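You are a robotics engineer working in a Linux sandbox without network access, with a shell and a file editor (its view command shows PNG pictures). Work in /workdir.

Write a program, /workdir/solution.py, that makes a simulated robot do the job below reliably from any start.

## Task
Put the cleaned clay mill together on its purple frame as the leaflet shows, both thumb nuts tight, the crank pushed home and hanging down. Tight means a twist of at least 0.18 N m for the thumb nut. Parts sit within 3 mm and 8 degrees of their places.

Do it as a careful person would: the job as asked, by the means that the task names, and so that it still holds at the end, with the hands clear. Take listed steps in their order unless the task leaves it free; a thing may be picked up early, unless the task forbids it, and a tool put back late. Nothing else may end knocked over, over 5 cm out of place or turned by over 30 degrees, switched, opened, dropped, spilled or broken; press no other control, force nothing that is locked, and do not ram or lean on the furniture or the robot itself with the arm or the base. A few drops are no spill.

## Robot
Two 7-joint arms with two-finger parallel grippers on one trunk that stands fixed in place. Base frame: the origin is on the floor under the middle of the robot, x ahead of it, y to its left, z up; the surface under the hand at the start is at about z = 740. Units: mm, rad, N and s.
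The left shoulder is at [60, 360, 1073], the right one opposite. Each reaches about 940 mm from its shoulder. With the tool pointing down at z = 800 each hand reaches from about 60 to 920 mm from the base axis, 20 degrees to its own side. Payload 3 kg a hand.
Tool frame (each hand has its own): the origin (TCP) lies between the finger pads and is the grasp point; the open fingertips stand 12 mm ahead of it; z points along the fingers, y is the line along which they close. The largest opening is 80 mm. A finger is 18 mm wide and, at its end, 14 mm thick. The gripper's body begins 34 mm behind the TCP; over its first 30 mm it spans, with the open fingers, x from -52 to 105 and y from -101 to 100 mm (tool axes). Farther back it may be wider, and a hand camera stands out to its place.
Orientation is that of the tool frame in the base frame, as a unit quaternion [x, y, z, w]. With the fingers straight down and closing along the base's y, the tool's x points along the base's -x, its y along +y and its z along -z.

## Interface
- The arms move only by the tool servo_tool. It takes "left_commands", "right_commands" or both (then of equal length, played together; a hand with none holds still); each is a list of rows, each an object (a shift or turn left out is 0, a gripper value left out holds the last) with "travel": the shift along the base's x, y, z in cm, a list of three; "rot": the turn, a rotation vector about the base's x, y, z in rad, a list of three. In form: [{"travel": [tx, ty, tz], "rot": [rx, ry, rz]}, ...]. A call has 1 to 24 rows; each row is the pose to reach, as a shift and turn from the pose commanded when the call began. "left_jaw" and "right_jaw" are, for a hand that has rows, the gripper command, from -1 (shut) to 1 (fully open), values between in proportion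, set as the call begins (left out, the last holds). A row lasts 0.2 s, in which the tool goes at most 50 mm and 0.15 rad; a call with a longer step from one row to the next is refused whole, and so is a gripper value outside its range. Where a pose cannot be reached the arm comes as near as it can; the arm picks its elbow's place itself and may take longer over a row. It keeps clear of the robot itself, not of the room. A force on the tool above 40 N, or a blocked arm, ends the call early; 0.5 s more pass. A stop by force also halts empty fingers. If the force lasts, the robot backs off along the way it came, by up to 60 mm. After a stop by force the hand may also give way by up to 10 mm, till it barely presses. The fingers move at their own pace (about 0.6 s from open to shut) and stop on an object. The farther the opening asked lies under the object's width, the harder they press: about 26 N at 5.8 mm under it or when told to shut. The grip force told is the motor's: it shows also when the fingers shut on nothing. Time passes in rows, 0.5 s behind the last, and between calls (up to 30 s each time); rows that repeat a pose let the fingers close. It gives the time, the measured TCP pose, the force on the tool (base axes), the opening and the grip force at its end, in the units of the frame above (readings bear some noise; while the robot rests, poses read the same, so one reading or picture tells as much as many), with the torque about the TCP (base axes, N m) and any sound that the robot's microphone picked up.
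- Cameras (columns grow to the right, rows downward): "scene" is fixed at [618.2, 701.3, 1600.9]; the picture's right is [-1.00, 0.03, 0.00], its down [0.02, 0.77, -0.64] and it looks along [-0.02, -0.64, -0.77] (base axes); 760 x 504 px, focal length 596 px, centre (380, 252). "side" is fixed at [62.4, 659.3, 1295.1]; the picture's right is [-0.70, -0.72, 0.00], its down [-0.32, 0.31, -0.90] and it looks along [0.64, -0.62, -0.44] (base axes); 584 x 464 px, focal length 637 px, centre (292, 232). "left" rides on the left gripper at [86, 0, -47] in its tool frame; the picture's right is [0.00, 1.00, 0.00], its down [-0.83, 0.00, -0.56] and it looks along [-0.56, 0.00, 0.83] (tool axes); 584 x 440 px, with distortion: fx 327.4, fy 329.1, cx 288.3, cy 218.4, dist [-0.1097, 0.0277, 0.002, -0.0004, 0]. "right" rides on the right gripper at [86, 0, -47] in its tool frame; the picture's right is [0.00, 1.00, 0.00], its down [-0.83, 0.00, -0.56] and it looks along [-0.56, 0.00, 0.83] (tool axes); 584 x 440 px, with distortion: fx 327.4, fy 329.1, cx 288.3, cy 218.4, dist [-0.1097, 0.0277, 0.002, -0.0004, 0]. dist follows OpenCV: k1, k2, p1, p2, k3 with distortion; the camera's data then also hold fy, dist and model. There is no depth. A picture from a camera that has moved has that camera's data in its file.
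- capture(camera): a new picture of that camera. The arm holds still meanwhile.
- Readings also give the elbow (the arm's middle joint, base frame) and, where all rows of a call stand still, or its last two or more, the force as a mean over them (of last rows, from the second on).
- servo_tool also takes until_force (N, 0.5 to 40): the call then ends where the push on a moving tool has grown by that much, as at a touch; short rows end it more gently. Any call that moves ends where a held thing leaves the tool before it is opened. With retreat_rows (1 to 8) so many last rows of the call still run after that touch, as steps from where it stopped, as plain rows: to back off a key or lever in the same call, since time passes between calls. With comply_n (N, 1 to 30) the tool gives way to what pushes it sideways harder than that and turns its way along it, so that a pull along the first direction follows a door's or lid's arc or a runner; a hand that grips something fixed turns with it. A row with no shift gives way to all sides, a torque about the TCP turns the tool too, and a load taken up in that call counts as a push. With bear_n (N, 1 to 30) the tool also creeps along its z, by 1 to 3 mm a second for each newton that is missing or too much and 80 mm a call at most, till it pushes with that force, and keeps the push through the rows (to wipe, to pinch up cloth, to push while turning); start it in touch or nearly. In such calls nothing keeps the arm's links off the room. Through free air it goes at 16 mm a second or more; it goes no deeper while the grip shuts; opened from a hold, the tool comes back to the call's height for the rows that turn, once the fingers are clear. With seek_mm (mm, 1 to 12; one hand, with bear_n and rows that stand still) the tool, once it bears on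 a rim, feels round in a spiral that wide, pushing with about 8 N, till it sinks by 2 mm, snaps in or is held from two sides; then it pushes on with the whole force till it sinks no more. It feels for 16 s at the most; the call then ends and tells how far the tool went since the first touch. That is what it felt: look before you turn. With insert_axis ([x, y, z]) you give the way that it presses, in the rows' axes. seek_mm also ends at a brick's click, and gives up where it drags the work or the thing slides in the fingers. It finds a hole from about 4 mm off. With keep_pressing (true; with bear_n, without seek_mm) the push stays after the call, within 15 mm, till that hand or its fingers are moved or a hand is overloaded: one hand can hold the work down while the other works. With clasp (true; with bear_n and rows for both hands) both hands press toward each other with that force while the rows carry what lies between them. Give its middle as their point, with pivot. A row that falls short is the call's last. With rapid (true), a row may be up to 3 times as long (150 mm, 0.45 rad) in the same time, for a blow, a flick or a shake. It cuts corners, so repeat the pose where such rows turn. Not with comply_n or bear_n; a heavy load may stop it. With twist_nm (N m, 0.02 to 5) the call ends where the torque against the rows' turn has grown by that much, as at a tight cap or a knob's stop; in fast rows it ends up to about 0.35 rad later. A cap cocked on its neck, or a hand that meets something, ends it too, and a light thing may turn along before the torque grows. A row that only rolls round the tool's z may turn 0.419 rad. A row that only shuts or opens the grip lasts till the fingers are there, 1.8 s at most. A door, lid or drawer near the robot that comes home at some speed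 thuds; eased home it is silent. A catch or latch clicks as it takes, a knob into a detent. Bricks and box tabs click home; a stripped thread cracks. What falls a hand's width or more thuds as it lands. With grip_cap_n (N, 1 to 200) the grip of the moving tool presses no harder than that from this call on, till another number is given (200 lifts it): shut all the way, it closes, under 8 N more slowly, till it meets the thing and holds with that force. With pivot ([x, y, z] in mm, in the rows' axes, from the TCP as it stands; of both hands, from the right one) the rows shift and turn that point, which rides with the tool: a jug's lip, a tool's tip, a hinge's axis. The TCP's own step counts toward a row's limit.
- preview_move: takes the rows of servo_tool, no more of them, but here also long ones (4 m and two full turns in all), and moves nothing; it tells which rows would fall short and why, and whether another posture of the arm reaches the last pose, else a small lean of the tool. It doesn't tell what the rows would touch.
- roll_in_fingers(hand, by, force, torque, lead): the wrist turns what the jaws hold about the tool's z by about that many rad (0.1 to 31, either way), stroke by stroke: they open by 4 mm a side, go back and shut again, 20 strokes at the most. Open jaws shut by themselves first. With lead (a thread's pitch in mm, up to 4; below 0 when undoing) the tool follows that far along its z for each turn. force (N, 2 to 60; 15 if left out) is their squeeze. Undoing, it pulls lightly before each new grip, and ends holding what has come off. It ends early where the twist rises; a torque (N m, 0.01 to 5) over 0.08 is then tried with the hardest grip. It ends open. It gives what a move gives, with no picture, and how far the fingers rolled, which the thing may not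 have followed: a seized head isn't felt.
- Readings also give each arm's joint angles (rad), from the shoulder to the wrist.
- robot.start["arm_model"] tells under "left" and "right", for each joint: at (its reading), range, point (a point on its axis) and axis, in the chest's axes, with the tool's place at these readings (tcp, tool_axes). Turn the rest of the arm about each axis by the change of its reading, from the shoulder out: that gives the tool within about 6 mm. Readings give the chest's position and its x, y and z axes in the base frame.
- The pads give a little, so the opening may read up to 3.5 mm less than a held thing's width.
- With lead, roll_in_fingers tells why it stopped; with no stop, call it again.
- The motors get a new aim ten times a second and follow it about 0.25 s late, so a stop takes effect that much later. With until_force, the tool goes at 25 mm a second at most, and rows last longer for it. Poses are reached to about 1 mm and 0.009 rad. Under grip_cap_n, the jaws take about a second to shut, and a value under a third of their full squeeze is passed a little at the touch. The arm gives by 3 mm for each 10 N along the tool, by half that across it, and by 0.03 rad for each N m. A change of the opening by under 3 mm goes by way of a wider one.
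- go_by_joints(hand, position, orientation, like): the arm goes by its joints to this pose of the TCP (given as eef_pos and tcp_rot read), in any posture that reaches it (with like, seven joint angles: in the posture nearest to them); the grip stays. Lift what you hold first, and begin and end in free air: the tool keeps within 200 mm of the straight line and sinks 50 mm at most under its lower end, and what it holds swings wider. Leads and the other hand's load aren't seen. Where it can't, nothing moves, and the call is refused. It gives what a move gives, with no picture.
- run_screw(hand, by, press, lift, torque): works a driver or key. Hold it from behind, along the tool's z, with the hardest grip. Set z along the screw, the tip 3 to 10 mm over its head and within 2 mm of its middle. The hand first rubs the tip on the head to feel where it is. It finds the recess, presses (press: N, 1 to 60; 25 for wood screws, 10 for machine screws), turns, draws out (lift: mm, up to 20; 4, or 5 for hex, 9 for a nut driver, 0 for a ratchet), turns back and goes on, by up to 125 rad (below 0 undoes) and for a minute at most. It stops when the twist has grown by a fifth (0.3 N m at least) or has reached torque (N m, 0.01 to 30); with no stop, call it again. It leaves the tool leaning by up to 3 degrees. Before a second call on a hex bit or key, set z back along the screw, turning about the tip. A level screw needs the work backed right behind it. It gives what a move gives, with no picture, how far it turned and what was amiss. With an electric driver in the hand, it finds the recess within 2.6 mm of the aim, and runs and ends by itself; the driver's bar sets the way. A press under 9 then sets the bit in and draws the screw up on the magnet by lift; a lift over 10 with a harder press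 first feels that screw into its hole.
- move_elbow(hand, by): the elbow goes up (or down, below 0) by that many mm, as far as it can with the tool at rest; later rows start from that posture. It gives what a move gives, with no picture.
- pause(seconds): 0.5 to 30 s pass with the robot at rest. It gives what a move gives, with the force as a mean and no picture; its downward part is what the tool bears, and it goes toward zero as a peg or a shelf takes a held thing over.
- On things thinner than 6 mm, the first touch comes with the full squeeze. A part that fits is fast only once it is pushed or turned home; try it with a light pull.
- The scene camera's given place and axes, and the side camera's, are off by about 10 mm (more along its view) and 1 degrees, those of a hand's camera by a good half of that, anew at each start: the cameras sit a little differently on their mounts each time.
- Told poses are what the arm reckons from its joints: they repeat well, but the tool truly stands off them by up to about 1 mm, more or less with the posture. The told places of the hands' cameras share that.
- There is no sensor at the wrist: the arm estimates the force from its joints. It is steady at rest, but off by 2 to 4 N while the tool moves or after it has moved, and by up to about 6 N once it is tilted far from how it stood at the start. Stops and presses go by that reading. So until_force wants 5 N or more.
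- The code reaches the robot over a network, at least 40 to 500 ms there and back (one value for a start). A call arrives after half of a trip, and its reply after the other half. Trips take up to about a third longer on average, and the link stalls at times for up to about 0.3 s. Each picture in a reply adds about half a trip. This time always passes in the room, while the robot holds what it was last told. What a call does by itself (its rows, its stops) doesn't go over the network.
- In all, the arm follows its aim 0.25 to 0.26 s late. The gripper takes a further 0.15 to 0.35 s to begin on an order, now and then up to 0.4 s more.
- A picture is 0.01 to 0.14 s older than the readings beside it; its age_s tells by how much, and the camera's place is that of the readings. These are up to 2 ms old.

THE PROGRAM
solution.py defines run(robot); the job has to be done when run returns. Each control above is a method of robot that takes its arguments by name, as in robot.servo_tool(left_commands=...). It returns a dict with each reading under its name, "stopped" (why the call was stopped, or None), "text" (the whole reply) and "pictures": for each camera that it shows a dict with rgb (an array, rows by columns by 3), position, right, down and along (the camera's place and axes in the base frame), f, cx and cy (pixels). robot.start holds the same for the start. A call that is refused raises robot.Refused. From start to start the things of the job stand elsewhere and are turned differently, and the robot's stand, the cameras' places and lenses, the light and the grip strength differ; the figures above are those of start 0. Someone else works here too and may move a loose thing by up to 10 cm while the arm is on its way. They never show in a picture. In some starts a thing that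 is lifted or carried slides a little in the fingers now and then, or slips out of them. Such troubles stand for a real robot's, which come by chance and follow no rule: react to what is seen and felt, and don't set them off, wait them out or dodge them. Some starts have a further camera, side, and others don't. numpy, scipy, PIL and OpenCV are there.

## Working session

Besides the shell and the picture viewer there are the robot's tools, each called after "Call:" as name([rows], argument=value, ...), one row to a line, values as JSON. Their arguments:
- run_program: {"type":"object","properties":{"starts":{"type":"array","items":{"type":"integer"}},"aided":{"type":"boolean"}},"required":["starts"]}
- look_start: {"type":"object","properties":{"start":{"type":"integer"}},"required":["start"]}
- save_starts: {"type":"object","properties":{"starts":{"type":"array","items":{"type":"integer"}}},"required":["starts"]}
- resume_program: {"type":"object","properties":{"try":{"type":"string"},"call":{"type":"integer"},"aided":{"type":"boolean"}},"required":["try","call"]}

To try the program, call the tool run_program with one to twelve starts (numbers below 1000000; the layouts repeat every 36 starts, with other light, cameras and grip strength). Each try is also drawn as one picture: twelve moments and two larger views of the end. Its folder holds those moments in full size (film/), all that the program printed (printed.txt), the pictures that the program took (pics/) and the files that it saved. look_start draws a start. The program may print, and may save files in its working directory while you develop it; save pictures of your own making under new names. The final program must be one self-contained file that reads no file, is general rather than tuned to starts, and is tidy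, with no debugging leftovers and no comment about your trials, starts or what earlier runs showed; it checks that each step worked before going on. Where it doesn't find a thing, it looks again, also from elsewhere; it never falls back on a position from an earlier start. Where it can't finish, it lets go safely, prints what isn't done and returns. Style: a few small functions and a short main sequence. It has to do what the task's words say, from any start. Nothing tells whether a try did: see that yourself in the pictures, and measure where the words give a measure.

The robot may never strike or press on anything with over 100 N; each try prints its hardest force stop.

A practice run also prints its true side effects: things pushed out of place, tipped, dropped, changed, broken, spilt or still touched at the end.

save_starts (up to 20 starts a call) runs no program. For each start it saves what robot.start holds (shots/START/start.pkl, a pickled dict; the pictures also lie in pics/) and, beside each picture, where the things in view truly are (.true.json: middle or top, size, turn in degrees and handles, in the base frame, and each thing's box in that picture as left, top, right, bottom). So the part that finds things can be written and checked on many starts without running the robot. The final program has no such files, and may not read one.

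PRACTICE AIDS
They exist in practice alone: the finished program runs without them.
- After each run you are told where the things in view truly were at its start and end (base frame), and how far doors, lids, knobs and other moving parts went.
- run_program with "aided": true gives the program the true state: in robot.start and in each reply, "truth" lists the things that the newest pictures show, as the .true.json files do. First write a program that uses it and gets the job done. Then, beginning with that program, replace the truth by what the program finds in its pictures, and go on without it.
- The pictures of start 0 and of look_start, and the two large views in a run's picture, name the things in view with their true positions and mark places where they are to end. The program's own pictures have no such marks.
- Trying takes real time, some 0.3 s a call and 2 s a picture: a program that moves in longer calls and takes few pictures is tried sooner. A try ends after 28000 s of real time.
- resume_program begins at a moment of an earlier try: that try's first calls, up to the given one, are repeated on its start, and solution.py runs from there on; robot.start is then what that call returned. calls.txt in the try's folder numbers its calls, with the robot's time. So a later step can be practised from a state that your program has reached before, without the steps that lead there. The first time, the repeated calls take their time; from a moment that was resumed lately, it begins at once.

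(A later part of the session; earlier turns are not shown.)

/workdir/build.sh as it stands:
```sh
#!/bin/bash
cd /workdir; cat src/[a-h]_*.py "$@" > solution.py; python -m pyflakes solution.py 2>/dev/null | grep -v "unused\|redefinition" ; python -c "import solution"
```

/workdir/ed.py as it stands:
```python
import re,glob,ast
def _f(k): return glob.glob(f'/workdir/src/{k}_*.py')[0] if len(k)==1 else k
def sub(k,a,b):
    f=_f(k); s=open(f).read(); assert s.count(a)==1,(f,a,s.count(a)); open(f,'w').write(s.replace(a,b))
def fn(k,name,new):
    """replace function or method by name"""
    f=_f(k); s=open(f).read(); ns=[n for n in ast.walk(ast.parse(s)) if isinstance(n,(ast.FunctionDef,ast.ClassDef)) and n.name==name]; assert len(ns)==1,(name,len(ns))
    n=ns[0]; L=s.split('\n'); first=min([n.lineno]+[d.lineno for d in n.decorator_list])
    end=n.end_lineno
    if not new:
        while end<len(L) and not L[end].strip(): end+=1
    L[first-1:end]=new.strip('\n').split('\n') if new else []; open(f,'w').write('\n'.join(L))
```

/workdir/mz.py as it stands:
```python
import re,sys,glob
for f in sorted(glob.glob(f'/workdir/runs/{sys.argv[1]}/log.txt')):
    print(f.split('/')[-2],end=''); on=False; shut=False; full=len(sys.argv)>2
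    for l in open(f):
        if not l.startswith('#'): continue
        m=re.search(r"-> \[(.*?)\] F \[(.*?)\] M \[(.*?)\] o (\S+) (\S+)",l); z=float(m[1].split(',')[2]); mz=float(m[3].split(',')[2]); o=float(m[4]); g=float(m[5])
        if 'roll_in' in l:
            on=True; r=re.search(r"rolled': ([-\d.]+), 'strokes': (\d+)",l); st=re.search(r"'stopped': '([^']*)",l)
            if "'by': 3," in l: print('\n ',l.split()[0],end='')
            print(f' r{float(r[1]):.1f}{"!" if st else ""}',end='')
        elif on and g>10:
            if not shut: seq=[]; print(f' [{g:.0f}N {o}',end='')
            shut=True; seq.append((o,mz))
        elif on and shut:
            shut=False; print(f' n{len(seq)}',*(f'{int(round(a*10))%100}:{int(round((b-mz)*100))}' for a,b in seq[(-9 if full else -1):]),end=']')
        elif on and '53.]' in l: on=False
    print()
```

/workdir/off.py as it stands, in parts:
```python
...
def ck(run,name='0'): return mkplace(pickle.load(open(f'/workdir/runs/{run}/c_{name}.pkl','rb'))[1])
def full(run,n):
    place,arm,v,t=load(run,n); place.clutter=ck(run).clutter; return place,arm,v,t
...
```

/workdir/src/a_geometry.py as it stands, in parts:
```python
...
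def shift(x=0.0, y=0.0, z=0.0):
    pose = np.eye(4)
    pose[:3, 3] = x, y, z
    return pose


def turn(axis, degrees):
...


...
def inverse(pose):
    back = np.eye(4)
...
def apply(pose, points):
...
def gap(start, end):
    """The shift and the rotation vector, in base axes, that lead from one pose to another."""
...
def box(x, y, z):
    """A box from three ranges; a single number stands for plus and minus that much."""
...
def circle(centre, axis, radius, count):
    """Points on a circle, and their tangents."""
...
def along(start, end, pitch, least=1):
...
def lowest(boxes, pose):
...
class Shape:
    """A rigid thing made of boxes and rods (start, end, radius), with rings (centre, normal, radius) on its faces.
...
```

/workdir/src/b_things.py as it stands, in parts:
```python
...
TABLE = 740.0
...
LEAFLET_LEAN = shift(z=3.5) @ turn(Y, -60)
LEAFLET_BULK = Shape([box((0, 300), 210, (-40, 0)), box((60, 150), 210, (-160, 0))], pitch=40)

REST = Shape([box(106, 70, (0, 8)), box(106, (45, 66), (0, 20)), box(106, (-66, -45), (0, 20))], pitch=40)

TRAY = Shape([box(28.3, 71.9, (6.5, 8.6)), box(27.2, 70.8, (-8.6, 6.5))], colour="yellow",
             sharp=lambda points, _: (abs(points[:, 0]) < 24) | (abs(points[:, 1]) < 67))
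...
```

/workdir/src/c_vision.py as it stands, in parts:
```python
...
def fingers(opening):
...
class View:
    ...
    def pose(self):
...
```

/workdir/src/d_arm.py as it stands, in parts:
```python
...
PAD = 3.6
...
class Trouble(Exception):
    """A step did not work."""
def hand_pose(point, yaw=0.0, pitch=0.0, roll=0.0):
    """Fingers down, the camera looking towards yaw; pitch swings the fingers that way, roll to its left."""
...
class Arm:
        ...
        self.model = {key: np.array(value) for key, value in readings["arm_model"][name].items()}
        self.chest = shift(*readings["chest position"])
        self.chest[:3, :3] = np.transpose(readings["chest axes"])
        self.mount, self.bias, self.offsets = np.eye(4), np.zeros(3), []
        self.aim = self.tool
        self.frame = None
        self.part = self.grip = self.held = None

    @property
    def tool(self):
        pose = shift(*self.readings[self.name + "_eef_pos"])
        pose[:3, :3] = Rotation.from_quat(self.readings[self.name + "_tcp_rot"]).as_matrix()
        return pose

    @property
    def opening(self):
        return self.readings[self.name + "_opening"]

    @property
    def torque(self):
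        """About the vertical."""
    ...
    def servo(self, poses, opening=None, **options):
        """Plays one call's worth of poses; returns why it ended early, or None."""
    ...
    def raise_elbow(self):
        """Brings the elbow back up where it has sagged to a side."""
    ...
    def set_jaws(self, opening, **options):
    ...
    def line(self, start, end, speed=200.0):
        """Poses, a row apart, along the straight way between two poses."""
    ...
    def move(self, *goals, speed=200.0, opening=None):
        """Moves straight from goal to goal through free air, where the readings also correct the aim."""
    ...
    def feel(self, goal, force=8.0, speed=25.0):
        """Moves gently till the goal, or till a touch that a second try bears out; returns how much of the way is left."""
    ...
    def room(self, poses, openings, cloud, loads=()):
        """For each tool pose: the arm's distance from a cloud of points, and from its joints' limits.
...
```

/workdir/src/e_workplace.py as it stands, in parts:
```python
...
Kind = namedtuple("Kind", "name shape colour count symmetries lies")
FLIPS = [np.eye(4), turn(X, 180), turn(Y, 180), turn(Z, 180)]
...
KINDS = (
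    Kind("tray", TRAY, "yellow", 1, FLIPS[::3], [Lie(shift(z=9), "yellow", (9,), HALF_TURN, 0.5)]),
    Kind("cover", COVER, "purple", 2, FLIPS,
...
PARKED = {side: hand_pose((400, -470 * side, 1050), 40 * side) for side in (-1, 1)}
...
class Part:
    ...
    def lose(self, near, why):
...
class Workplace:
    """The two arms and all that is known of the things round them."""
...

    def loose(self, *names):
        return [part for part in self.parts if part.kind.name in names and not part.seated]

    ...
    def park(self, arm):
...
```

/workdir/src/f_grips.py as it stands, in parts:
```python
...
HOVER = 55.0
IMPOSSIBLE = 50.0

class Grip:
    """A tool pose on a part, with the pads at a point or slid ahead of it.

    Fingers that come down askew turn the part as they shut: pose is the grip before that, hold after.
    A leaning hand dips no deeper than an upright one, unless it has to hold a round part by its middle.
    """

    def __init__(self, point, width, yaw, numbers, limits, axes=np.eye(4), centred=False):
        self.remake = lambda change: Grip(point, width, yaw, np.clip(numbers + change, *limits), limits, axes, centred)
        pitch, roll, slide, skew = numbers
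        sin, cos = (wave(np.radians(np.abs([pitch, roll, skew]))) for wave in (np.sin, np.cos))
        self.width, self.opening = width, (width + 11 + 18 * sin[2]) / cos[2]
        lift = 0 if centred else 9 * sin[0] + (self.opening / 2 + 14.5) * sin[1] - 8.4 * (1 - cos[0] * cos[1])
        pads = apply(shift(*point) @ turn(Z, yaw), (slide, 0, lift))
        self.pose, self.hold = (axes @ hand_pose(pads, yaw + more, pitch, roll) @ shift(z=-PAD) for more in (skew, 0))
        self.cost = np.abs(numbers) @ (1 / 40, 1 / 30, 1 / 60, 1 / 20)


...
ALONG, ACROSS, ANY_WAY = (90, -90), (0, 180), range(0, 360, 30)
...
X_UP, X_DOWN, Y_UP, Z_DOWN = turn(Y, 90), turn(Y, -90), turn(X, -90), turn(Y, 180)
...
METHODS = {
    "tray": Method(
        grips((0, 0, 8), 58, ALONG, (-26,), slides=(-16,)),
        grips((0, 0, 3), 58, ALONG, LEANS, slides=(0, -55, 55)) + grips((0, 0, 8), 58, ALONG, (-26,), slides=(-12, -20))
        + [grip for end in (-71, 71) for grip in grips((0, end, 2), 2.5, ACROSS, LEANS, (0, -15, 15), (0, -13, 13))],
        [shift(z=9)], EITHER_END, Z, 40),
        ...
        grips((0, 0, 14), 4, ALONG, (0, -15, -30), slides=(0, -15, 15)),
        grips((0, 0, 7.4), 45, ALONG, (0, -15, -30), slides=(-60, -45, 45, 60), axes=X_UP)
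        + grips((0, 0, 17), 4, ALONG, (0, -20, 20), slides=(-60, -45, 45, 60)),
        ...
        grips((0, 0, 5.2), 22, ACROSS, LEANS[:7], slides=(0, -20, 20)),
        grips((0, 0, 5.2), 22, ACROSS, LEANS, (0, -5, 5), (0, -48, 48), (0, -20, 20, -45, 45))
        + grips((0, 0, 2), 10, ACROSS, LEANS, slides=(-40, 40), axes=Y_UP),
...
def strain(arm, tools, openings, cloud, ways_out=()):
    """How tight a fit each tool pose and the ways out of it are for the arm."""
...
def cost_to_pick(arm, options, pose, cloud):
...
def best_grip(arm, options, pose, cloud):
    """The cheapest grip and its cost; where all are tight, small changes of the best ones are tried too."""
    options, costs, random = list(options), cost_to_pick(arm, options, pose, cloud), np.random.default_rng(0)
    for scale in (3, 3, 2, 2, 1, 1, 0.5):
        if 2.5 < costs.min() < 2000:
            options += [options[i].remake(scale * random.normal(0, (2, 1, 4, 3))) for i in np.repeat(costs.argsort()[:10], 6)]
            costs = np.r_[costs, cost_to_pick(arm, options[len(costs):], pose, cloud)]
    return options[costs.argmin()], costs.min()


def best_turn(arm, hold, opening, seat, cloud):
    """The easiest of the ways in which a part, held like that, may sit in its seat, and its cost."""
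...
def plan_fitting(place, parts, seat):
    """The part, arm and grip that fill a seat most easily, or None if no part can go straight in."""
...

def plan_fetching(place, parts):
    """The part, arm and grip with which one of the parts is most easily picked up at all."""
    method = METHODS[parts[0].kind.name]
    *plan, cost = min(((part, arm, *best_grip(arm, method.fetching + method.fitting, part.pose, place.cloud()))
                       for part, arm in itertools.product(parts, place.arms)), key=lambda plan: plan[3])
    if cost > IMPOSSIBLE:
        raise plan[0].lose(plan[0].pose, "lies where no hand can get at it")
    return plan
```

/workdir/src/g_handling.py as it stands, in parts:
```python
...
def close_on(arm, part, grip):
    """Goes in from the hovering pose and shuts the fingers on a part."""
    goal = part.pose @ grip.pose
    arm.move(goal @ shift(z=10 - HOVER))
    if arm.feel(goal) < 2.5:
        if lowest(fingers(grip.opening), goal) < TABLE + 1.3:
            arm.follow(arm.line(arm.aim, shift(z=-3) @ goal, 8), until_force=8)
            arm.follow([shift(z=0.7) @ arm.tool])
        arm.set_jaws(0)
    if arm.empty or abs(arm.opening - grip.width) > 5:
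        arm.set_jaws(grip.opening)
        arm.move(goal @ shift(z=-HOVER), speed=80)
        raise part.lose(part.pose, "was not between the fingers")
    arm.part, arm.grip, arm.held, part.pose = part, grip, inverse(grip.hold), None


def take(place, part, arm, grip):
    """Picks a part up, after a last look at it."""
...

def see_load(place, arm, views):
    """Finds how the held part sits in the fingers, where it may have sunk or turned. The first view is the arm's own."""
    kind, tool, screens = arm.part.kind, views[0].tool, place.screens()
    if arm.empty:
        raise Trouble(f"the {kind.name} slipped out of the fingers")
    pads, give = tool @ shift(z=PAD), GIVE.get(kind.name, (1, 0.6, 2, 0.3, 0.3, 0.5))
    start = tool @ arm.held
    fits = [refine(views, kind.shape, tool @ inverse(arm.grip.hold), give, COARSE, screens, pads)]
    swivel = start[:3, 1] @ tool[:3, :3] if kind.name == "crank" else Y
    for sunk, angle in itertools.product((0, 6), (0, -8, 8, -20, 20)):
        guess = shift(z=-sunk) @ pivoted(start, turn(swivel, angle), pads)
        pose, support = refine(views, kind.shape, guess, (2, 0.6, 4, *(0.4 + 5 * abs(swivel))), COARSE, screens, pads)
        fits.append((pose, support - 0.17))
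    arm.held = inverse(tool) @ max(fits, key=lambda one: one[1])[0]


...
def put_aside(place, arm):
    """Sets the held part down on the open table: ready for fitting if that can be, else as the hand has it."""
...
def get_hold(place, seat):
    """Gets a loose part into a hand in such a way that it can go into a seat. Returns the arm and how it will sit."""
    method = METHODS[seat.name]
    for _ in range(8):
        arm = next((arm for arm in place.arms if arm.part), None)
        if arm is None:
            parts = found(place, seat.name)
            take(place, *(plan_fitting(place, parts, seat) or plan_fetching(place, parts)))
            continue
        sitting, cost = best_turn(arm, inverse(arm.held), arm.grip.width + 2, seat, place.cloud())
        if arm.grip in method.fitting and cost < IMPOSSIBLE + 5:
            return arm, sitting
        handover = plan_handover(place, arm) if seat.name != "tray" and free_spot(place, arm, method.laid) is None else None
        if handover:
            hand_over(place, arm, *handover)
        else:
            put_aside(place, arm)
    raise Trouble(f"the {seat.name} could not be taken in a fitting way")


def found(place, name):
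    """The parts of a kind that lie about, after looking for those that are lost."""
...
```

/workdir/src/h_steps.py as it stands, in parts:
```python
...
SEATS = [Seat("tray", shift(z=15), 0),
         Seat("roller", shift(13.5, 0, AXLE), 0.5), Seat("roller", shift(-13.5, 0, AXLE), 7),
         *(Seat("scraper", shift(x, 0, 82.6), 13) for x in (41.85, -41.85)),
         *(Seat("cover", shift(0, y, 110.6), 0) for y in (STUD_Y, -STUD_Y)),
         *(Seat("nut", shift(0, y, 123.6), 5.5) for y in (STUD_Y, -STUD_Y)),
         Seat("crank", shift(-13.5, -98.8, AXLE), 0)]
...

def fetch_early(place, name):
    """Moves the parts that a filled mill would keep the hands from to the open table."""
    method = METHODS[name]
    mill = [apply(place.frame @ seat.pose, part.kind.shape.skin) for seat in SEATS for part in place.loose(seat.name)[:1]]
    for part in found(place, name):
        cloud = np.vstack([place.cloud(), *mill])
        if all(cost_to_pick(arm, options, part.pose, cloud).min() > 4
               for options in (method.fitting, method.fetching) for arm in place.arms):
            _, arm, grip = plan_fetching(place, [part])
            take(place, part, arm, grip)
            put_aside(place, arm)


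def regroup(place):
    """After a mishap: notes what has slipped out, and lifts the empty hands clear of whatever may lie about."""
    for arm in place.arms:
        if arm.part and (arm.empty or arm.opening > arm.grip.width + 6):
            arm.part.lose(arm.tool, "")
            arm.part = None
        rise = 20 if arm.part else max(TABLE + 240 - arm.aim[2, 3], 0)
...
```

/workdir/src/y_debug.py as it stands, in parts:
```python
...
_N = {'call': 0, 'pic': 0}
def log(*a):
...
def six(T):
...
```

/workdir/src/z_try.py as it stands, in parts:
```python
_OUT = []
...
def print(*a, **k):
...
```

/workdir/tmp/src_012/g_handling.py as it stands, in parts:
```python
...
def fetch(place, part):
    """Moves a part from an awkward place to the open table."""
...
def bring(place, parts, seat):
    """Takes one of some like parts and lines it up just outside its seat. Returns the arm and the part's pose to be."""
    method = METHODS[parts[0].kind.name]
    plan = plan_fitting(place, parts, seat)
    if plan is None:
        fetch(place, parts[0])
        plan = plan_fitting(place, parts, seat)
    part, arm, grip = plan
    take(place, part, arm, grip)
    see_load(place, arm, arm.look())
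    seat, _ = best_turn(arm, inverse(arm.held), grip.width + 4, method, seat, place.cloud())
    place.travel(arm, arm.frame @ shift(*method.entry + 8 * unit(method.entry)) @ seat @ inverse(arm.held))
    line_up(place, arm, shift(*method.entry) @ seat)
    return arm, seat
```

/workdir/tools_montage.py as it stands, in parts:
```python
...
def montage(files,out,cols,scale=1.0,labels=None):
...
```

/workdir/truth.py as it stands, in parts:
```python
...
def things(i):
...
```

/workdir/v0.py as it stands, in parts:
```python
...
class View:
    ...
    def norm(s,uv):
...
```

```bash
cd /workdir && python mz.py '018_start*' | grep -B1 '\[' | grep -v '^--'; echo; ./lg.sh 018_start31 44 72 170; echo; ./lg.sh 018_start7 60 80 170
```

```text
018_start16
  #221 r3.0 r20.2 r14.7! [27N 27.2 n27 60:34] [26N 26.8
  #277 r3.0 n7 56:-14] r17.6 r15.4 r2.2! [27N 26.0 n9 64:29] r12.6 [27N 27.2 n23 60:46] [27N 16.8 n7 68:0] [21N 0.0 n3 0:3]
018_start23
  #227 r3.0 r19.9 r15.3! [33N 27.3 n24 55:62] [33N 25.5
  #278 r3.0 n7 55:13] r19.9 r15.3! [33N 27.3 n34 60:18] r4.1! [33N 27.3 n17 55:45] [33N 16.6 n7 66:0] [23N 0.0 n3 0:8]
018_start33
  #234 r3.0 r19.9 r15.3! [35N 26.6 n18 56:53] [34N 27.2
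  #279 r3.0 n7 72:27] r19.9 r15.7! [34N 25.9 n18 66:40] r4.4! [35N 26.6 n5 72:40] [35N 16.6 n7 66:-5] [27N 0.0 n4 0:-12]
018_start35
  #227 r3.0 r16.8 r16.8 r2.3! [31N 25.5 n12 59:52] [36N 26.2
  #269 r3.0 n7 55:13] r17.5 r17.5 r0.2! [31N 26.2 n7 66:25] r0.9! [31N 27.3 n19 59:35] [36N 16.8 n7 68:-1] [28N 0.0 n4 0:14]

#44 t108 r 6r [-0. -2.1 52.7] -> [529.4 -74.0 811.1] o 12.3 0.1
#45 t112 r 16r [-129.6 -396.2 238.7] -> [399.6 -469.9 1049.9] o 12.3 0.0
#46 t116 l 17r [130.1 -479.7 -237.2] {jaw: 0.73} -> [530.0 -10.2 812.8] o 69.0 0.1
 v47 TRAY sup 0.68 moved [-1.42 2.58 -0.] [0. -0. -0.11] at [528.58 2.58 749.]
#48 t117 l 2r [-1.4 7.1 -9.] -> [527.9 -2.7 803.9] o 69.0 0.1
#49 t120 l 11r [0.2 19.7 -40.5] {uf: 8.0} -> [529.0 17.1 763.5] o 69.0 0.1
#50 t122 l 5r [0. 0. 0.] {jaw: -1.0} -> [529.0 17.1 763.6] o 57.0 33.6
#51 t124 l 5r [0. 0. 30.] -> [528.9 17.4 793.7] o 57.0 33.7
 v52 TRUE tray in tool [-1. 0.2 -0.1] -90.0 0 [770.0 788.0]
 v52 TRAY sup 0.99 moved [-0.1 0.14 0.43] [0.2 -0.11 0.38] at [528.41 2.82 779.4]
#53 t131 l 24r [99.2 -17.7 105.] -> [628.2 -0.5 898.7] o 57.0 33.8
#54 t135 l 18r [77.1 -13.7 -75.2] -> [705.0 -14.2 822.9] o 57.0 33.7
 v55 TRUE tray in tool [-0.9 0.1 2.5] 90.0 3 [794.0 819.0]
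 v55 TRAY sup 0.81 moved [0.01 0.23 0.32] [-0.15 0.05 0.18] at [705.38 0.21 809.1]
#56 t137 l 3r [0.1 -0.7 -11.3] -> [704.7 -15.2 812.0] o 57.0 33.7
 v57 TRUE tray in tool [-0.4 -0.2 1.8] 90.0 1 [786.0 807.0]
 v57 TRAY sup 0.99 moved [0.07 0.18 0.03] [0.22 -0.01 -0.07] at [705.15 0.02 795.46]
#58 t138 l 2r [-0.2 -0.1 0.3] -> [704.8 -15.0 811.9] o 57.0 33.8
PRINT the tray has slid too far in the fingers; trying again
#59 t140 l 2r [0. 0. 20.] -> [704.5 -15.4 832.0] o 57.0 33.9
#60 t145 l 17r [-182.6 1.9 -31.6] -> [522.3 -13.2 800.3] o 0.0 24.8 {stopped: 17 (left hand): the held thing left the tool heard: thud}
PRINT the left arm was stopped on its way: 17 (left hand): the held thing left the tool; trying again
#61 t146 l 6r [0. 0. 179.7] -> [522.7 -13.0 980.7] o 0.0 24.9
===== lost61 call 61 cpu 32
#62 t151 l 20r [-122.4 483.2 69.8] -> [399.7 469.3 1049.6] o 0.0 25.0
#63 t156 r 17r [49.2 530. -30.6] {jaw: 1.0} -> [448.9 60.2 1018.9] o 80.1 0.2
#65 t158 r move_elbow {hand: right by: 100} -> [448.7 60.0 1019.0] o 80.1 0.1 {right OOR: row 1}
#66 t161 r 12r [-26.4 -100. 0.4] {jaw: 1.0} -> [422.6 -39.8 1020.3] o 80.1 0.0
#68 t165 r 13r [81.9 -75.2 -0.2] {jaw: 1.0} -> [504.8 -115.2 1019.9] o 80.1 0.1
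#70 t168 r 13r [102.6 42.6 -0.1] {jaw: 1.0} -> [607.2 -72.3 1019.6] o 80.1 0.1
FIND tray [64 67 69 71] rating 0.94 [530.79 -0.42 749.95 172.78 -46.85 3.46]
PRINT the tray lies where no hand can get at it; trying again
===== lost71 call 71 cpu 38
#72 t179 r 24r [-121.8 118.4 -0.] {jaw: 1.0} -> [485.8 45.9 1019.4] o 80.1 0.0

#60 t158 r 6r [-0. -3.5 52.2] -> [755.1 11.2 820.9] o 65.0 0.0
#61 t163 r 20r [-44.9 -18.8 121.2] {jaw: 1.0} -> [709.9 -7.4 942.4] o 80.0 0.2
 v62 TRAY sup 0.94 moved [0.14 -0.02 -0.7] [0.22 1.33 -0.11] at [754.99 0.23 754.54]
===== 1 call 62 cpu 34
#63 t174 r 18r [-310.1 -462.4 107.5] -> [399.9 -470.1 1049.7] o 80.0 0.1
#64 t181 l 24r [333. -353.8 -160.8] {jaw: 0.48} -> [733.5 115.9 889.3] o 59.0 0.1
#65 t183 l 8r [90.8 -96.5 -78.8] {jaw: 0.48} -> [823.9 19.6 810.8] o 59.0 0.0
 v66 COVER sup 0.93 moved [0.26 0.23 -0.01] [-0. -0. 0.03] at [855.8 -37.35 744.94]
#67 t185 l 2r [3.9 -1.5 -9.2] -> [827.6 18.7 801.5] o 59.0 0.1
#68 t188 l 11r [16.7 -8.1 -41.1] {uf: 8.0} -> [844.2 10.0 759.8] o 59.0 0.0
#69 t191 l 5r [0. 0. 0.] {jaw: -1.0} -> [844.9 9.7 762.8] o 0.0 33.3
#70 t193 l 5r [0. 0. 0.] {jaw: 0.48} -> [844.7 9.9 762.7] o 59.5 0.1
#71 t195 l 5r [-20.3 9.7 50.2] -> [823.7 19.9 810.1] o 59.5 0.2
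PRINT the cover was not between the fingers; trying again
#72 t197 l 6r [0. 0. 169.7] -> [824.1 20.2 980.7] o 59.5 0.0
===== lost72 call 72 cpu 41
#73 t203 l 24r [-333.1 353.6 54.9] -> [491.3 373.0 1034.8] o 59.5 0.1
#74 t206 l 8r [-90.9 96.4 15.] -> [400.2 469.8 1049.7] o 59.5 0.0
#75 t207 r move_elbow {hand: right by: 100} -> [400.0 -469.8 1049.7] o 80.0 0.1 {right OOR: row 1}
#76 t211 r 17r [355.8 405.7 -30.3] {jaw: 1.0} -> [756.0 -63.7 1020.0] o 80.0 0.1
#78 t215 r 13r [68.9 -149.2 15.2] {jaw: 1.0} -> [824.6 -213.2 1035.2] o 80.0 0.0
FIND cover [77 79] rating 1.04 [867.39 -38.68 745. -0. -0. -78.97]
PRINT the cover lies where no hand can get at it; trying again
===== lost79 call 79 cpu 47
#80 t226 r 13r [-57.3 147.8 -15.5] {jaw: 1.0} -> [767.7 -65.3 1019.3] o 80.0 0.1
```

```bash
cd /workdir; cat truth.py; ls tmp | head -50; python - <<'E'
from truth import things
for t in things(7): print({k:v for k,v in t.items() if k in('name','centre','yaw','size')})
E
```

```text
import json,glob,pickle
import numpy as np
def things(i):
    out=[]
    for f in glob.glob(f'/workdir/shots/{i}/pics/*.true.json'):
        for t in json.load(open(f))['things']:
            if not any(t['name']==o['name'] and np.linalg.norm(np.subtract(t['centre'],o['centre']))<3 for o in out): out.append(t)
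    return out
a.png
b.png
cal0.npy
calib0.pkl
calib16.pkl
calib19.pkl
calib2.pkl
calib21.pkl
calib24.pkl
calib25.pkl
calib3.pkl
calib33.pkl
calib34.pkl
calib7.pkl
calib9.pkl
list.py
m0.png
m1.png
m2.png
m3.png
mount0.npy
src_012
world0.pkl
world16.pkl
world19.pkl
world2.pkl
world21.pkl
world24.pkl
world25.pkl
world3.pkl
world33.pkl
world34.pkl
world7.pkl
world9.pkl
x.py
{'name': 'steel roller', 'centre': [755.0, 225.0, 763.0], 'size': [25.0, 25.0, 180.0], 'yaw': 165.0}
{'name': 'scraper plate', 'centre': [656.0, 253.0, 771.0], 'size': [168.0, 4.0, 46.0], 'yaw': -105.0}
{'name': 'bearing cover', 'centre': [856.0, -37.0, 745.0], 'size': [22.0, 104.0, 10.0], 'yaw': -168.0}
{'name': 'steel roller', 'centre': [810.0, 210.0, 763.0], 'size': [25.0, 25.0, 180.0], 'yaw': -15.0}
{'name': 'scraper plate', 'centre': [699.0, 241.0, 771.0], 'size': [168.0, 4.0, 46.0], 'yaw': -105.0}
{'name': 'bearing cover', 'centre': [831.0, -274.0, 745.0], 'size': [22.0, 104.0, 10.0], 'yaw': -58.0}
{'name': 'catch tray', 'centre': [818.0, -184.0, 749.0], 'size': [145.0, 58.0, 18.0], 'yaw': 2.0}
{'name': 'crank handle', 'centre': [597.0, -118.0, 749.0], 'size': [76.0, 18.0, 78.0], 'yaw': -68.0}
{'name': 'thumb nut', 'centre': [545.0, 238.0, 748.0], 'size': [28.0, 28.0, 16.0], 'yaw': -32.0}
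{'name': 'thumb nut', 'centre': [444.0, -139.0, 748.0], 'size': [28.0, 28.0, 16.0], 'yaw': -158.0}
{'name': 'black daisy bead', 'centre': [675.0, -417.0, 759.0], 'size': [22.0, 22.0, 18.0], 'yaw': 127.0}
{'name': 'pink round bead', 'centre': [735.0, -394.0, 756.0], 'size': [17.0, 17.0, 13.0], 'yaw': -159.0}
{'name': 'silver end cap', 'centre': [675.0, -463.0, 756.0], 'size': [13.0, 13.0, 13.0], 'yaw': 90.0}
{'name': 'yellow drum bead', 'centre': [735.0, -440.0, 757.0], 'size': [16.0, 16.0, 14.0], 'yaw': 164.0}
{'name': 'pen blank', 'centre': [845.0, -405.0, 822.0], 'size': [13.0, 11.0, 153.0], 'yaw': -90.0}
{'name': 'bead board', 'centre': [705.0, -440.0, 748.0], 'size': [140.0, 110.0, 16.0], 'yaw': -90.0}
```

```bash
cd /workdir && python show.py 018_start7 66 77 79 c=3 s=1 && cp tmp/a.png tmp/b.png
```

```text
(no output)
```

View /workdir/tmp/b.png

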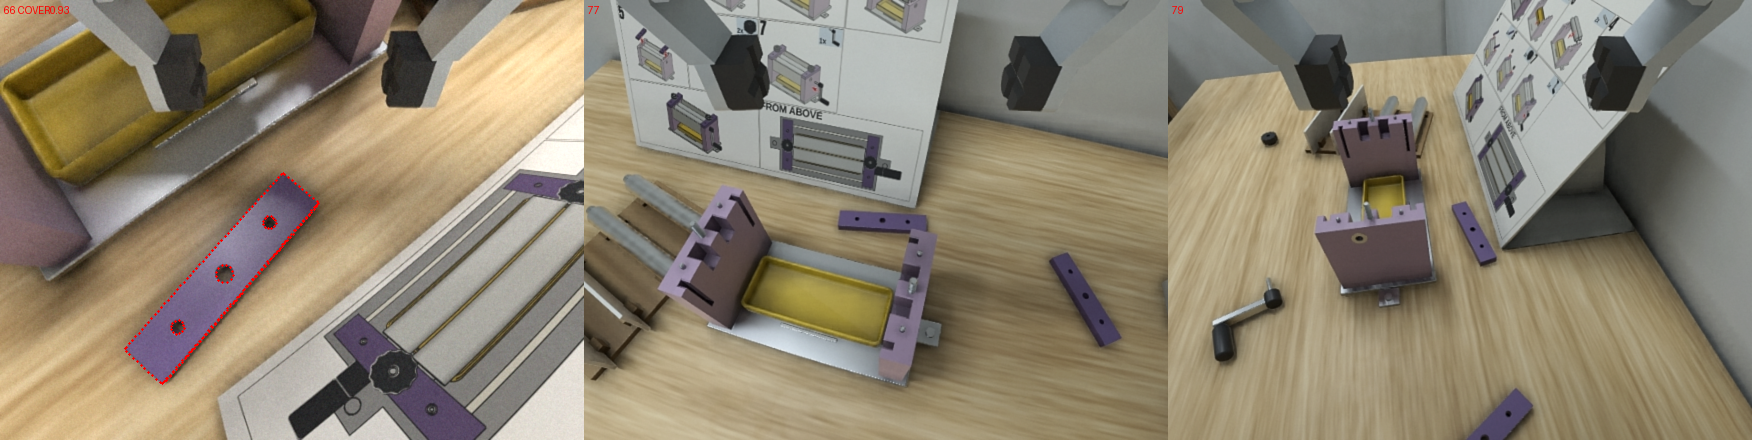

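```bash
cd /workdir && ./build.sh && cat >> off.py <<'E'
def ideal(i):
    """a place built from the truth of layout i"""
    from truth import things
    place=ck('018_start7'); T=things(i); place.clutter=np.zeros((0,3))
    def at(t,more=0): return shift(*t['centre'][:2],TABLE)@turn(Z,t['yaw']+more)
    by=lambda n:[t for t in T if n in t['name']]
    b=by('bead board') or by('daisy'); c=np.array(b[0]['centre'][:2])+((50,440) if 'board' in b[0]['name'] else (80,417))
    place.frame=shift(*c,TABLE)
    for a in place.arms: a.frame=place.frame
    place.clutter=apply(shift(c[0]-50,c[1]-440,TABLE),Shape([box(55,70,(0,28)),box((110,170),(-70,70),(0,20)),box((133,147),(28,42),(0,160))]).skin)
    place.fixed=[]
    for t in by('leaflet')[:1]: place.fixed.append((LEAFLET_BULK,at(t,90)@shift(-75)@LEAFLET_LEAN))
    for p in place.parts: p.pose=None
    for n,more in (('tray',90),('cover',90),('roller',0),('scraper',90),('nut',0)):
        for p,t in zip(place.loose(n),by(n)): p.pose=at(t,more)@p.kind.lies[0].pose
    d=[p.pose for p in place.loose('roller','scraper') if p.pose is not None]
    place.fixed.append((REST,shift(*np.mean(d,0)[:2,3],TABLE)@turn(Z,by('scraper')[0]['yaw']+90)))
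    return place
E
cat > tmp/x.py <<'E'
from off import *
place,arm,v,t=full('018_start31',57)
S_.np.set_printoptions(precision=2)
for n in (52,55,57):
    place,arm,v,t=full('018_start31',n); print(n,best_turn(arm,inverse(arm.held),60,SEATS[0],place.cloud())[1], best_turn(arm,arm.grip.hold,60,SEATS[0],place.cloud())[1])
    see_load(place,arm,[v]); s,c=best_turn(arm,inverse(arm.held),60,SEATS[0],place.cloud()); print(c,[arm.room([shift(z=z)@arm.frame@s@inverse(arm.held)],60,place.cloud()) for z in (0,20,40)], gap(arm.held,inverse(arm.grip.hold)))
for i in range(36):
    try: place=ideal(i)
    except Exception as e: print(i,'no',e); continue
    out=[]
    for p in place.loose('tray','cover','nut'):
        if p.pose is None: out.append('?'+p.kind.name); continue
        if p.pose[0,3]<740: continue
        m=METHODS[p.kind.name]; opts=[g for g in m.fetching+m.fitting if np.allclose(g.pose,g.hold)]
        cloud=place.cloud(place.parts[0]) if p.kind.name!='tray' else place.cloud()
        c=min(cost_to_pick(a,opts,p.pose,cloud).min() for a in place.arms)
        if c>3: out.append(f'{p.kind.name}{(p.pose-place.frame)[:2,3].round().tolist()}:{c:.1f}')
    if out or len(place.fixed)<2: print(i,place.frame[:2,3],len(place.fixed),*out)
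E
time python - < tmp/x.py
```

```text
52 1.357415954365636 1.357415954365636
1.525139822946723 [(array([3.85]), array([0.41])), (array([7.45]), array([0.4])), (array([12.35]), array([0.39]))] (array([-0.32,  0.1 ,  0.32]), array([-0.  , -0.  ,  0.01]))
55 1.525139822946723 1.357415954365636
56.75842238308948 [(array([-3.07]), array([0.47])), (array([3.39]), array([0.49])), (array([19.21]), array([0.51]))] (array([ 1.06, -0.12, -3.05]), array([ 0.  , -0.07,  0.01]))
57 56.8764448305248 1.357415954365636
56.02482474718701 [(array([-2.58]), array([0.46])), (array([3.84]), array([0.48])), (array([18.95]), array([0.5]))] (array([ 1.2 , -0.03, -2.87]), array([ 0.  , -0.07,  0.  ]))
0 [705.   0.] 1 cover[225.0, -205.0]:5.0
1 [705.   0.] 1
2 [755. -50.] 1
3 [705. 100.] 1
4 [705. -50.] 1
5 [705.   0.] 1
6 [705.   0.] 1
7 [755.   0.] 1 cover[101.0, -37.0]:298.0
8 [705. -50.] 1
9 [755. 100.] 1
10 [ 705. -100.] 1
11 no list index out of range
12 [705. -50.] 1
13 [705.   0.] 1
14 [ 705. -100.] 1
15 [705.  50.] 1
16 no list index out of range
17 [705.   0.] 1 tray[224.0, -226.0]:4.0
18 [705.  50.] 1
19 [705.   0.] 1
20 [705.  50.] 1
21 [705. -50.] 1
22 [705.   0.] 1
23 [705.   0.] 1
25 [705.   0.] 2 tray[222.0, -181.0]:3.6
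26 [705.   0.] 1
27 [705.   0.] 1
28 [705.   0.] 1 nut[160.0, -69.0]:3.4
29 [705. -50.] 1
30 [705.  50.] 1
31 [705.   0.] 1 cover[95.0, -26.0]:3.0
32 [705.  50.] 1
33 no list index out of range
35 [705.   0.] 1 nut[76.0, -25.0]:3.0
real	0m58.801s
user	0m58.870s
sys	0m0.092s
```

```bash
cd /workdir && cp -r src tmp/src_018 && python - <<'E'
from ed import *
import re
sub('off.py',"""    for t in by('leaflet')[:1]: place.fixed""","""    for t in by('leaflet')[:1] or [dict(centre=c+(222,140),yaw=-90)]: place.fixed""")
sub('e','''Kind("tray", TRAY, "yellow", 1, FLIPS[::3],''','''Kind("tray", TRAY, "yellow", 1, FLIPS,''')
sub('b','''REST = Shape([box(106, 70, (0, 8)), box(106, (45, 66), (0, 20)), box(106, (-66, -45), (0, 20))], pitch=40)''',
'''REST = Shape([box(106, 70, (0, 6)), box(106, (45, 66), (0, 18)), box(106, (-66, -45), (0, 18))], pitch=40)''')
fn('f','Grip','''
class Grip:
    """A tool pose on a part, with the pads at a point or slid ahead of it.

    A leaning hand dips no deeper than an upright one, unless it has to hold a round part by its middle.
    """

    def __init__(self, point, width, yaw, numbers, limits, axes=np.eye(4), centred=False):
        self.remake = lambda change: Grip(point, width, yaw, np.clip(numbers + change, *limits), limits, axes, centred)
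        pitch, roll, slide = numbers
        sin, cos = (wave(np.radians(np.abs([pitch, roll]))) for wave in (np.sin, np.cos))
        self.width, self.opening = width, width + 11
        lift = 0 if centred else 9 * sin[0] + (self.opening / 2 + 14.5) * sin[1] - 8.4 * (1 - cos[0] * cos[1])
        pads = apply(shift(*point) @ turn(Z, yaw), (slide, 0, lift))
        self.pose = axes @ hand_pose(pads, yaw, pitch, roll) @ shift(z=-PAD)
        self.cost = np.abs(numbers) @ (1 / 40, 1 / 30, 1 / 60)
''')
fn('f','grips','''
def grips(point, width, yaws, pitches=(0,), rolls=(0,), slides=(0,), **manner):
    table = np.array(list(itertools.product(pitches, rolls, slides)))
    return [Grip(point, width, yaw, row, (table.min(0), table.max(0)), **manner) for yaw in yaws for row in table]
''')
sub('f','(0, -5, 5), (0, -48, 48), (0, -20, 20, -45, 45))','(0, -5, 5), (0, -25, 25, -46, 46))')
sub('f','random.normal(0, (2, 1, 4, 3))','random.normal(0, (2, 1, 4))')
sub('f','''slides=(-60, -45, 45, 60), axes=X_UP)''','''slides=(-72, -45, -20, 20, 45, 72), axes=X_UP)''')
fn('f','plan_fetching','''
def plan_fetching(place, parts):
    """The part, arm and grip with which one of the parts is most easily picked up at all, or None."""
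    method = METHODS[parts[0].kind.name]
    *plan, cost = min(((part, arm, *best_grip(arm, method.fetching + method.fitting, part.pose, place.cloud()))
                       for part, arm in itertools.product(parts, place.arms)), key=lambda plan: plan[3])
    return plan if cost < IMPOSSIBLE else None


def plan_dragging(place, part):
    """The arm, the pose of its shut fingertips on top of a part, and the way that takes the part out of a tight spot."""
    skin, cloud = apply(part.pose, part.kind.shape.skin), place.cloud(part)
    others, top = cKDTree(cloud), skin[skin[:, 2] > skin[:, 2].max() - 1]
    least = min(others.query(skin)[0].min() - 1, 6)
    ways = [way for length in (50, 120) for way in circle(0, Z, length, 16)[0]
            if all(others.query(skin + step)[0].min() > least for step in along(0 * way, way, 12))]
    ways.sort(key=lambda way: min(cost_to_pick(arm, METHODS[part.kind.name].fetching[::3], shift(*way) @ part.pose,
                                               cloud).min() for arm in place.arms))
    lengthwise = np.linalg.svd(top - top.mean(0))[2][0]
    lengthwise *= max(np.ptp(top @ lengthwise) / 2 - 14, 0)
    leans = list(itertools.product((-1, 0, 1), ANY_WAY, (0, -20, 20, -40), (0, -20, 20, -35, 35)))
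    tools = [hand_pose(top.mean(0) + end * lengthwise, yaw, pitch, roll) @ shift(-9 * np.sign(pitch), 14 * np.sign(roll), -12)
             for end, yaw, pitch, roll in leans]
    for way in ways:
        moves = [lambda tool: tool @ shift(z=-HOVER), lambda tool: shift(*way / 2) @ tool, lambda tool: shift(*way) @ tool]
        costs = np.array([strain(arm, tools, 0, cloud + 3 * Z, moves) for arm in place.arms])
        costs += np.abs(leans) @ (0, 0, 1 / 40, 1 / 30)
        if costs.min() < IMPOSSIBLE:
            arm, tool = np.unravel_index(costs.argmin(), costs.shape)
            return place.arms[arm], tools[tool], way
    raise part.lose(part.pose, "lies where no hand can get at it")
''')
sub('g','''def see_load(place''','''def fetch(place, parts):
    """Picks one of the parts up in the easiest way; where no grip has room, drags one into the open instead."""
    plan = plan_fetching(place, parts)
    if plan:
        return take(place, *plan)
    arm, touch, way = plan_dragging(place, parts[0])
    place.travel(arm, touch @ shift(z=-HOVER), 0)
    arm.feel(shift(z=-3) @ touch, speed=15)
    pressing = shift(z=-2) @ arm.tool
    arm.move(pressing, shift(*way) @ pressing, shift(*way) @ touch @ shift(z=-HOVER), speed=40)
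    return parts[0].lose(arm.tool, "has been dragged")


def see_load(place''')
sub('g','''            take(place, *(plan_fitting(place, parts, seat) or plan_fetching(place, parts)))
''','''            plan = plan_fitting(place, parts, seat)
            if plan:
                take(place, *plan)
            else:
                fetch(place, parts)
''')
fn('h','fetch_early','''
def fetch_early(place, name):
    """Moves the parts that a filled mill would keep the hands from to the open table."""
    method = METHODS[name]
    mill = [apply(place.frame @ seat.pose, part.kind.shape.skin) for seat in SEATS for part in place.loose(seat.name)[:1]]

    def hemmed_in(part):
        return all(cost_to_pick(arm, options, part.pose, np.vstack([place.cloud(), *mill])).min() > 4
                   for options in (method.fitting, method.fetching) for arm in place.arms)

    for _ in range(6):
        if place.holder:
            put_aside(place, place.holder)
        parts = list(filter(hemmed_in, found(place, name)))
        if not parts:
            return
        fetch(place, parts)
    raise Trouble(f"the {name} could not be brought into the open")
''')
sub('e','''    def loose(self, *names):''','''    @property
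    def holder(self):
        return next((arm for arm in self.arms if arm.part), None)

    def loose(self, *names):''')
sub('g','''        arm = next((arm for arm in place.arms if arm.part), None)
''','''        arm = place.holder
''')
fn('e','travel','''
    def routes(self, arm, goal):
        """Ways to a pose, as lists of corners, the low ones first. A load may also go round the mill instead of over it."""
        start, detours, routes = arm.aim, [[]], []
        for x, y in itertools.product((-135, 135), (-195, 195)) if arm.part else ():
            detours += [[(x, y, 0)], [(x, y, 0), (-x, y, 0)]]
        for height in [*np.arange(min(start[2, 3], goal[2, 3]), TABLE + 280, 35), TABLE + 300]:
            ends = [shift(z=max(height - end[2, 3], 0)) @ end for end in (start, goal)]
            for detour in detours:
                vias = [shift(*apply(self.frame, corner)[:2] - end[:2, 3]) @ end for corner, end in zip(detour, ends)]
                routes.append([start, ends[0], *vias, ends[1], goal])
        return sorted(routes, key=lambda route: sum(np.linalg.norm((b - a)[:3, 3]) * ((a + b)[2, 3] / 2 - TABLE)
                                                    for a, b in zip(route, route[1:])))

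    def travel(self, arm, goal, opening=None):
        """Takes a hand to a pose by the lowest way that clears everything. The other arm, if empty, makes way first."""
        other, cloud, ways = self.other(arm), self.cloud(), []
        if other.part:
            cloud = np.vstack([cloud, other.skin(other.tool), apply(other.tool @ other.held, other.part.kind.shape.skin)])
        elif goal is not PARKED[arm.inward]:
            self.park(other)
        if not arm.part:
            arm.raise_elbow()
        for corners in self.routes(arm, goal):
            path = [pose for a, b in zip(corners, corners[1:]) for pose in arm.line(a, b, 150)]
            room, _ = arm.room([arm.aim, *path], max(arm.opening, opening or 0), cloud, arm.loads)
            ways.append((room.min(), corners[1:]))
            if room.min() >= min(18, room[0], room[-1]) - 1.5 and np.median(room) >= min(18, max(room[0], room[-1]) - 6):
                ways = ways[-1:]
                break
        stopped = arm.move(*max(ways, key=lambda way: way[0])[1], speed=130 if arm.part else 200, opening=opening)
        if stopped:
            raise Trouble(f"the {arm.name} arm was stopped on its way: {stopped}")
''')
import glob
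for f in glob.glob('src/[f-hy]_*.py'):
    s=open(f).read(); open(f,'w').write(s.replace('grip.hold','grip.pose'))
E
grep -n "hold\b" src/[a-h]_*.py | head -20
cat > src/z_drop.py <<'E'


# dev only: let go of parts in mid-carry, to rehearse recovery. _DROPS maps kinds to how many drops.
_travel = Workplace.travel
def _travel2(self, arm, goal, opening=None):
    if 'rng' not in _N: _N['rng'] = np.random.default_rng(int(abs(self.arms[0].mount[0, 3]) * 1e6) + _SEED)
    rng = _N['rng']
    if not arm.part or not _DROPS.get(arm.part.kind.name) or rng.random() < _SKIP or getattr(arm.part, 'dropped', 0):
        return _travel(self, arm, goal, opening)
    _DROPS[arm.part.kind.name] -= 1; arm.part.dropped = 1
    follow = arm.follow
    def cut(path, **k):
        del arm.follow
        n = rng.integers(1, len(path) + 1)
        follow(path[:n]); log('DROP', arm.part.kind.name, six(arm.tool @ arm.held))
        _OUT.append('DROP%s' % ((arm.tool @ arm.held - self.frame)[:3, 3].round().astype(int).tolist(),))
        arm.servo((path[n - 1:] + path[-1:] * 4)[1:5], arm.opening + 14); arm.set_jaws(0)
        return 'x'
    arm.follow = cut
    return _travel(self, arm, goal, opening)
Workplace.travel = _travel2
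E
./build.sh; cat > tmp/x.py <<'E'
from off import *
import time
ims=[]
for run in ('018_start7','017_start6'):
    place=ck(run,'1')
    for p in place.loose('cover'):
        t=time.time(); pl=plan_fetching(place,[p]); print(run,p.pose[:3,3],pl and pl[1].name,time.time()-t)
        if not pl:
            arm,tool,way=plan_dragging(place,p); print(arm.name,tool[:3,3],tool[:3,2],way,time.time()-t)
            ims.append(top(place,[(arm,tool),(arm,shift(*way)@tool)]))
montage(ims,'tmp/a.png',2,1,None)
E
python - < tmp/x.py
```

```text
src/d_arm.py:102:        """Turns what the fingers hold, stroke by stroke; returns why that ended, or None."""
src/f_grips.py:12:    A leaning hand dips no deeper than an upright one, unless it has to hold a round part by its middle.
src/f_grips.py:101:def best_turn(arm, hold, opening, seat, cloud):
src/f_grips.py:104:    tools = [arm.frame @ shift(*seat.release * method.out) @ seat.pose @ turned @ hold for turned, _ in method.turns]
src/g_handling.py:106:    askew = -sum((turns @ hold)[:, :3, 2] @ (0.3, arm.inward, -0.8) for arm, hold, _ in holds)
src/g_handling.py:109:    strains = sum(strain(arm, np.array(poses) @ hold, opening, place.cloud() + 25 * Z,
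src/g_handling.py:110:                         [lambda tool: tool @ shift(z=-2 * HOVER)]) for arm, hold, opening in holds)
src/g_handling.py:134:def get_hold(place, seat):
src/h_steps.py:141:        arm, sitting = get_hold(place, seat)
018_start7 [ 831.1 -275.   744.9] right 1.1700782775878906
018_start7 [855.5 -37.6 744.9] None 1.0233447551727295Traceback (most recent call last):
  File "<stdin>", line 9, in <module>
  File "/workdir/solution.py", line 1126, in plan_dragging
    raise part.lose(part.pose, "lies where no hand can get at it")
solution.Trouble: the cover lies where no hand can get at it
```

```bash
cd /workdir && cat > tmp/x.py <<'E'
from off import *
place=ck('018_start7','1'); part=[p for p in place.loose('cover') if p.pose[1,3]>-100][0]
print(place.fixed[0][1][:3,3], place.fixed[0][1][:3,1])
skin, cloud = apply(part.pose, part.kind.shape.skin), place.cloud(part)
others, top_ = cKDTree(cloud), skin[skin[:, 2] > skin[:, 2].max() - 1]
least = min(others.query(skin)[0].min() - 1, 6)
ways = [way for length in (50, 120) for way in circle(0, Z, length, 16)[0] if all(others.query(skin + step)[0].min() > least for step in along(0 * way, way, 12))]
for way in ways: print(way,min(cost_to_pick(arm, METHODS['cover'].fetching[::3], shift(*way) @ part.pose,cloud).min() for arm in place.arms).round(1),end=' ')
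lengthwise = np.linalg.svd(top_ - top_.mean(0))[2][0]*38
leans = list(itertools.product((-1, 0, 1), range(0,360,15), (0, -10,10,-20, 20,-30,30, -40), (0, -10,10,-20, 20,-30,30, -40, 40)))
tools = [hand_pose(top_.mean(0) + end * lengthwise, yaw, pitch, roll) @ shift(-9 * np.sign(pitch), 14 * np.sign(roll), -12) for end, yaw, pitch, roll in leans]
print(); print(sorted({round(lowest(fingers(0),t),1) for t in tools}))
for arm in place.arms:
    room,spare=arm.room(tools,0,cloud)
    for i in np.argsort(-np.minimum(room,spare*100))[:8]: print(arm.name,leans[i],room[i].round(1),spare[i].round(2),tools[i][:3,3])
E
python - < tmp/x.py
```

```text
[899.8 137.6 743.9] [0. 1. 0.]
[ 0. 50.  0.] 357.0 [-19.1  46.2   0. ] 335.8 [-19.1 -46.2   0. ] 5478.0 [ -0. -50.   0.] 5477.5 [ 19.1 -46.2   0. ] 5478.0 [  0. 120.   0.] 56.1 [  -0. -120.    0.] 5477.6 [  45.9 -110.9    0. ] 5477.9 
[np.float64(749.5), np.float64(749.6), np.float64(749.7), np.float64(749.8)]
left (1, 255, -10, 30) -0.9 0.03 [854.6   4.7 768.4]
left (1, 255, 0, 30) -2.7 0.15 [853.5  -2.  767.2]
left (1, 240, -20, 30) -3.4 0.12 [854.    0.9 769.2]
left (1, 240, -10, 30) -5.2 0.18 [855.6   2.7 768.4]
left (1, 210, -40, 20) -5.8 0.2 [850.9  -7.8 768.7]
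left (1, 150, -30, -10) -6.6 0.24 [854.7   8.4 766.9]
left (1, 270, 10, 30) -6.9 0.18 [853.   -7.2 768.4]
left (1, 240, 0, 30) -7.7 0.17 [852.9  -3.5 767.2]
right (-1, 300, -20, 30) -2.1 0.14 [865.6 -68.5 769.2]
right (-1, 120, 20, -30) -3.7 0.14 [865.6 -68.5 769.2]
right (-1, 315, -10, 30) -5.5 0.13 [862.6 -66.1 768.4]
right (0, 195, -30, 20) -5.7 0.26 [859.4 -44.9 768.6]
right (1, 150, -40, -20) -6.0 0.23 [850.9   6.9 768.7]
right (1, 60, 20, -20) -6.2 0.0 [856.9  -0.8 768.1]
right (1, 90, 0, -30) -6.4 0.01 [853.7  -0.4 767.2]
right (1, 30, 30, -10) -6.6 0.26 [854.7  -9.2 766.9]
```

```bash
cd /workdir && cat > tmp/x.py <<'E'
from off import *
place=ck('018_start7','0'); part=[p for p in place.loose('cover') if p.pose[1,3]>-100][0]
skin, cloud = apply(part.pose, part.kind.shape.skin), place.cloud(part)
top_=skin[skin[:, 2] > skin[:, 2].max() - 1]
m=METHODS['cover']
for dx in (0,-12,-24):
    print(dx,[(dy,*[round(min(best_grip(arm,m.fetching,shift(dx,dy)@part.pose,cloud)[1],999),1) for arm in place.arms]) for dy in (-20,0,20,40,60)])
lengthwise = np.linalg.svd(top_ - top_.mean(0))[2][0]*40
leans = list(itertools.product((-1, 0, 1), range(0,360,15), (0, -10,10,-20, 20,-30,30, -40), (0, -10,10,-20, 20,-30,30)))
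tools = [hand_pose(top_.mean(0) + end * lengthwise, yaw, pitch, roll) @ shift(-9 * np.sign(pitch), 14 * np.sign(roll), -12) for end, yaw, pitch, roll in leans]
for arm in place.arms:
    room,spare=arm.room(tools,0,cloud)
    for i in np.argsort(-np.minimum(room,spare*100))[:5]: print(arm.name,leans[i],room[i].round(1),spare[i].round(2),tools[i][:3,3])
E
python - < tmp/x.py | sed 's/np.float64//g'
```

```text
0 [(-20, 999, 999), (0, (298.7), 999), (20, (122.2), 999), (40, (216.3), 999), (60, (322.7), 999)]
-12 [(-20, (120.6), 999), (0, (81.7), 999), (20, (76.1), 999), (40, (98.3), 999), (60, (109.4), 999)]
-24 [(-20, (59.4), 999), (0, (71.5), 999), (20, (69.2), 999), (40, (67.7), 999), (60, (83.9), 999)]
left (1, 255, -10, 30) 0.9 0.07 [854.1   6.7 768.4]
left (1, 240, -20, 30) -1.9 0.15 [853.6   2.8 769.2]
left (1, 255, 0, 30) -2.6 0.18 [853.   -0.1 767.2]
left (1, 210, -40, 20) -3.4 0.22 [850.4  -5.8 768.7]
left (1, 270, 0, 30) -3.8 0.03 [853.3   1.5 767.2]
right (-1, 300, -20, 30) -0.4 0.14 [866.1 -70.4 769.2]
right (0, 240, -10, 30) -1.2 0.06 [863.6 -34.4 768.4]
right (1, 150, -40, -20) -2.9 0.23 [850.4   8.9 768.7]
right (0, 285, 10, 30) -3.8 0.02 [862.5 -42.7 768.4]
right (-1, 120, 20, -30) -4.2 0.14 [866.1 -70.4 769.2]
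```

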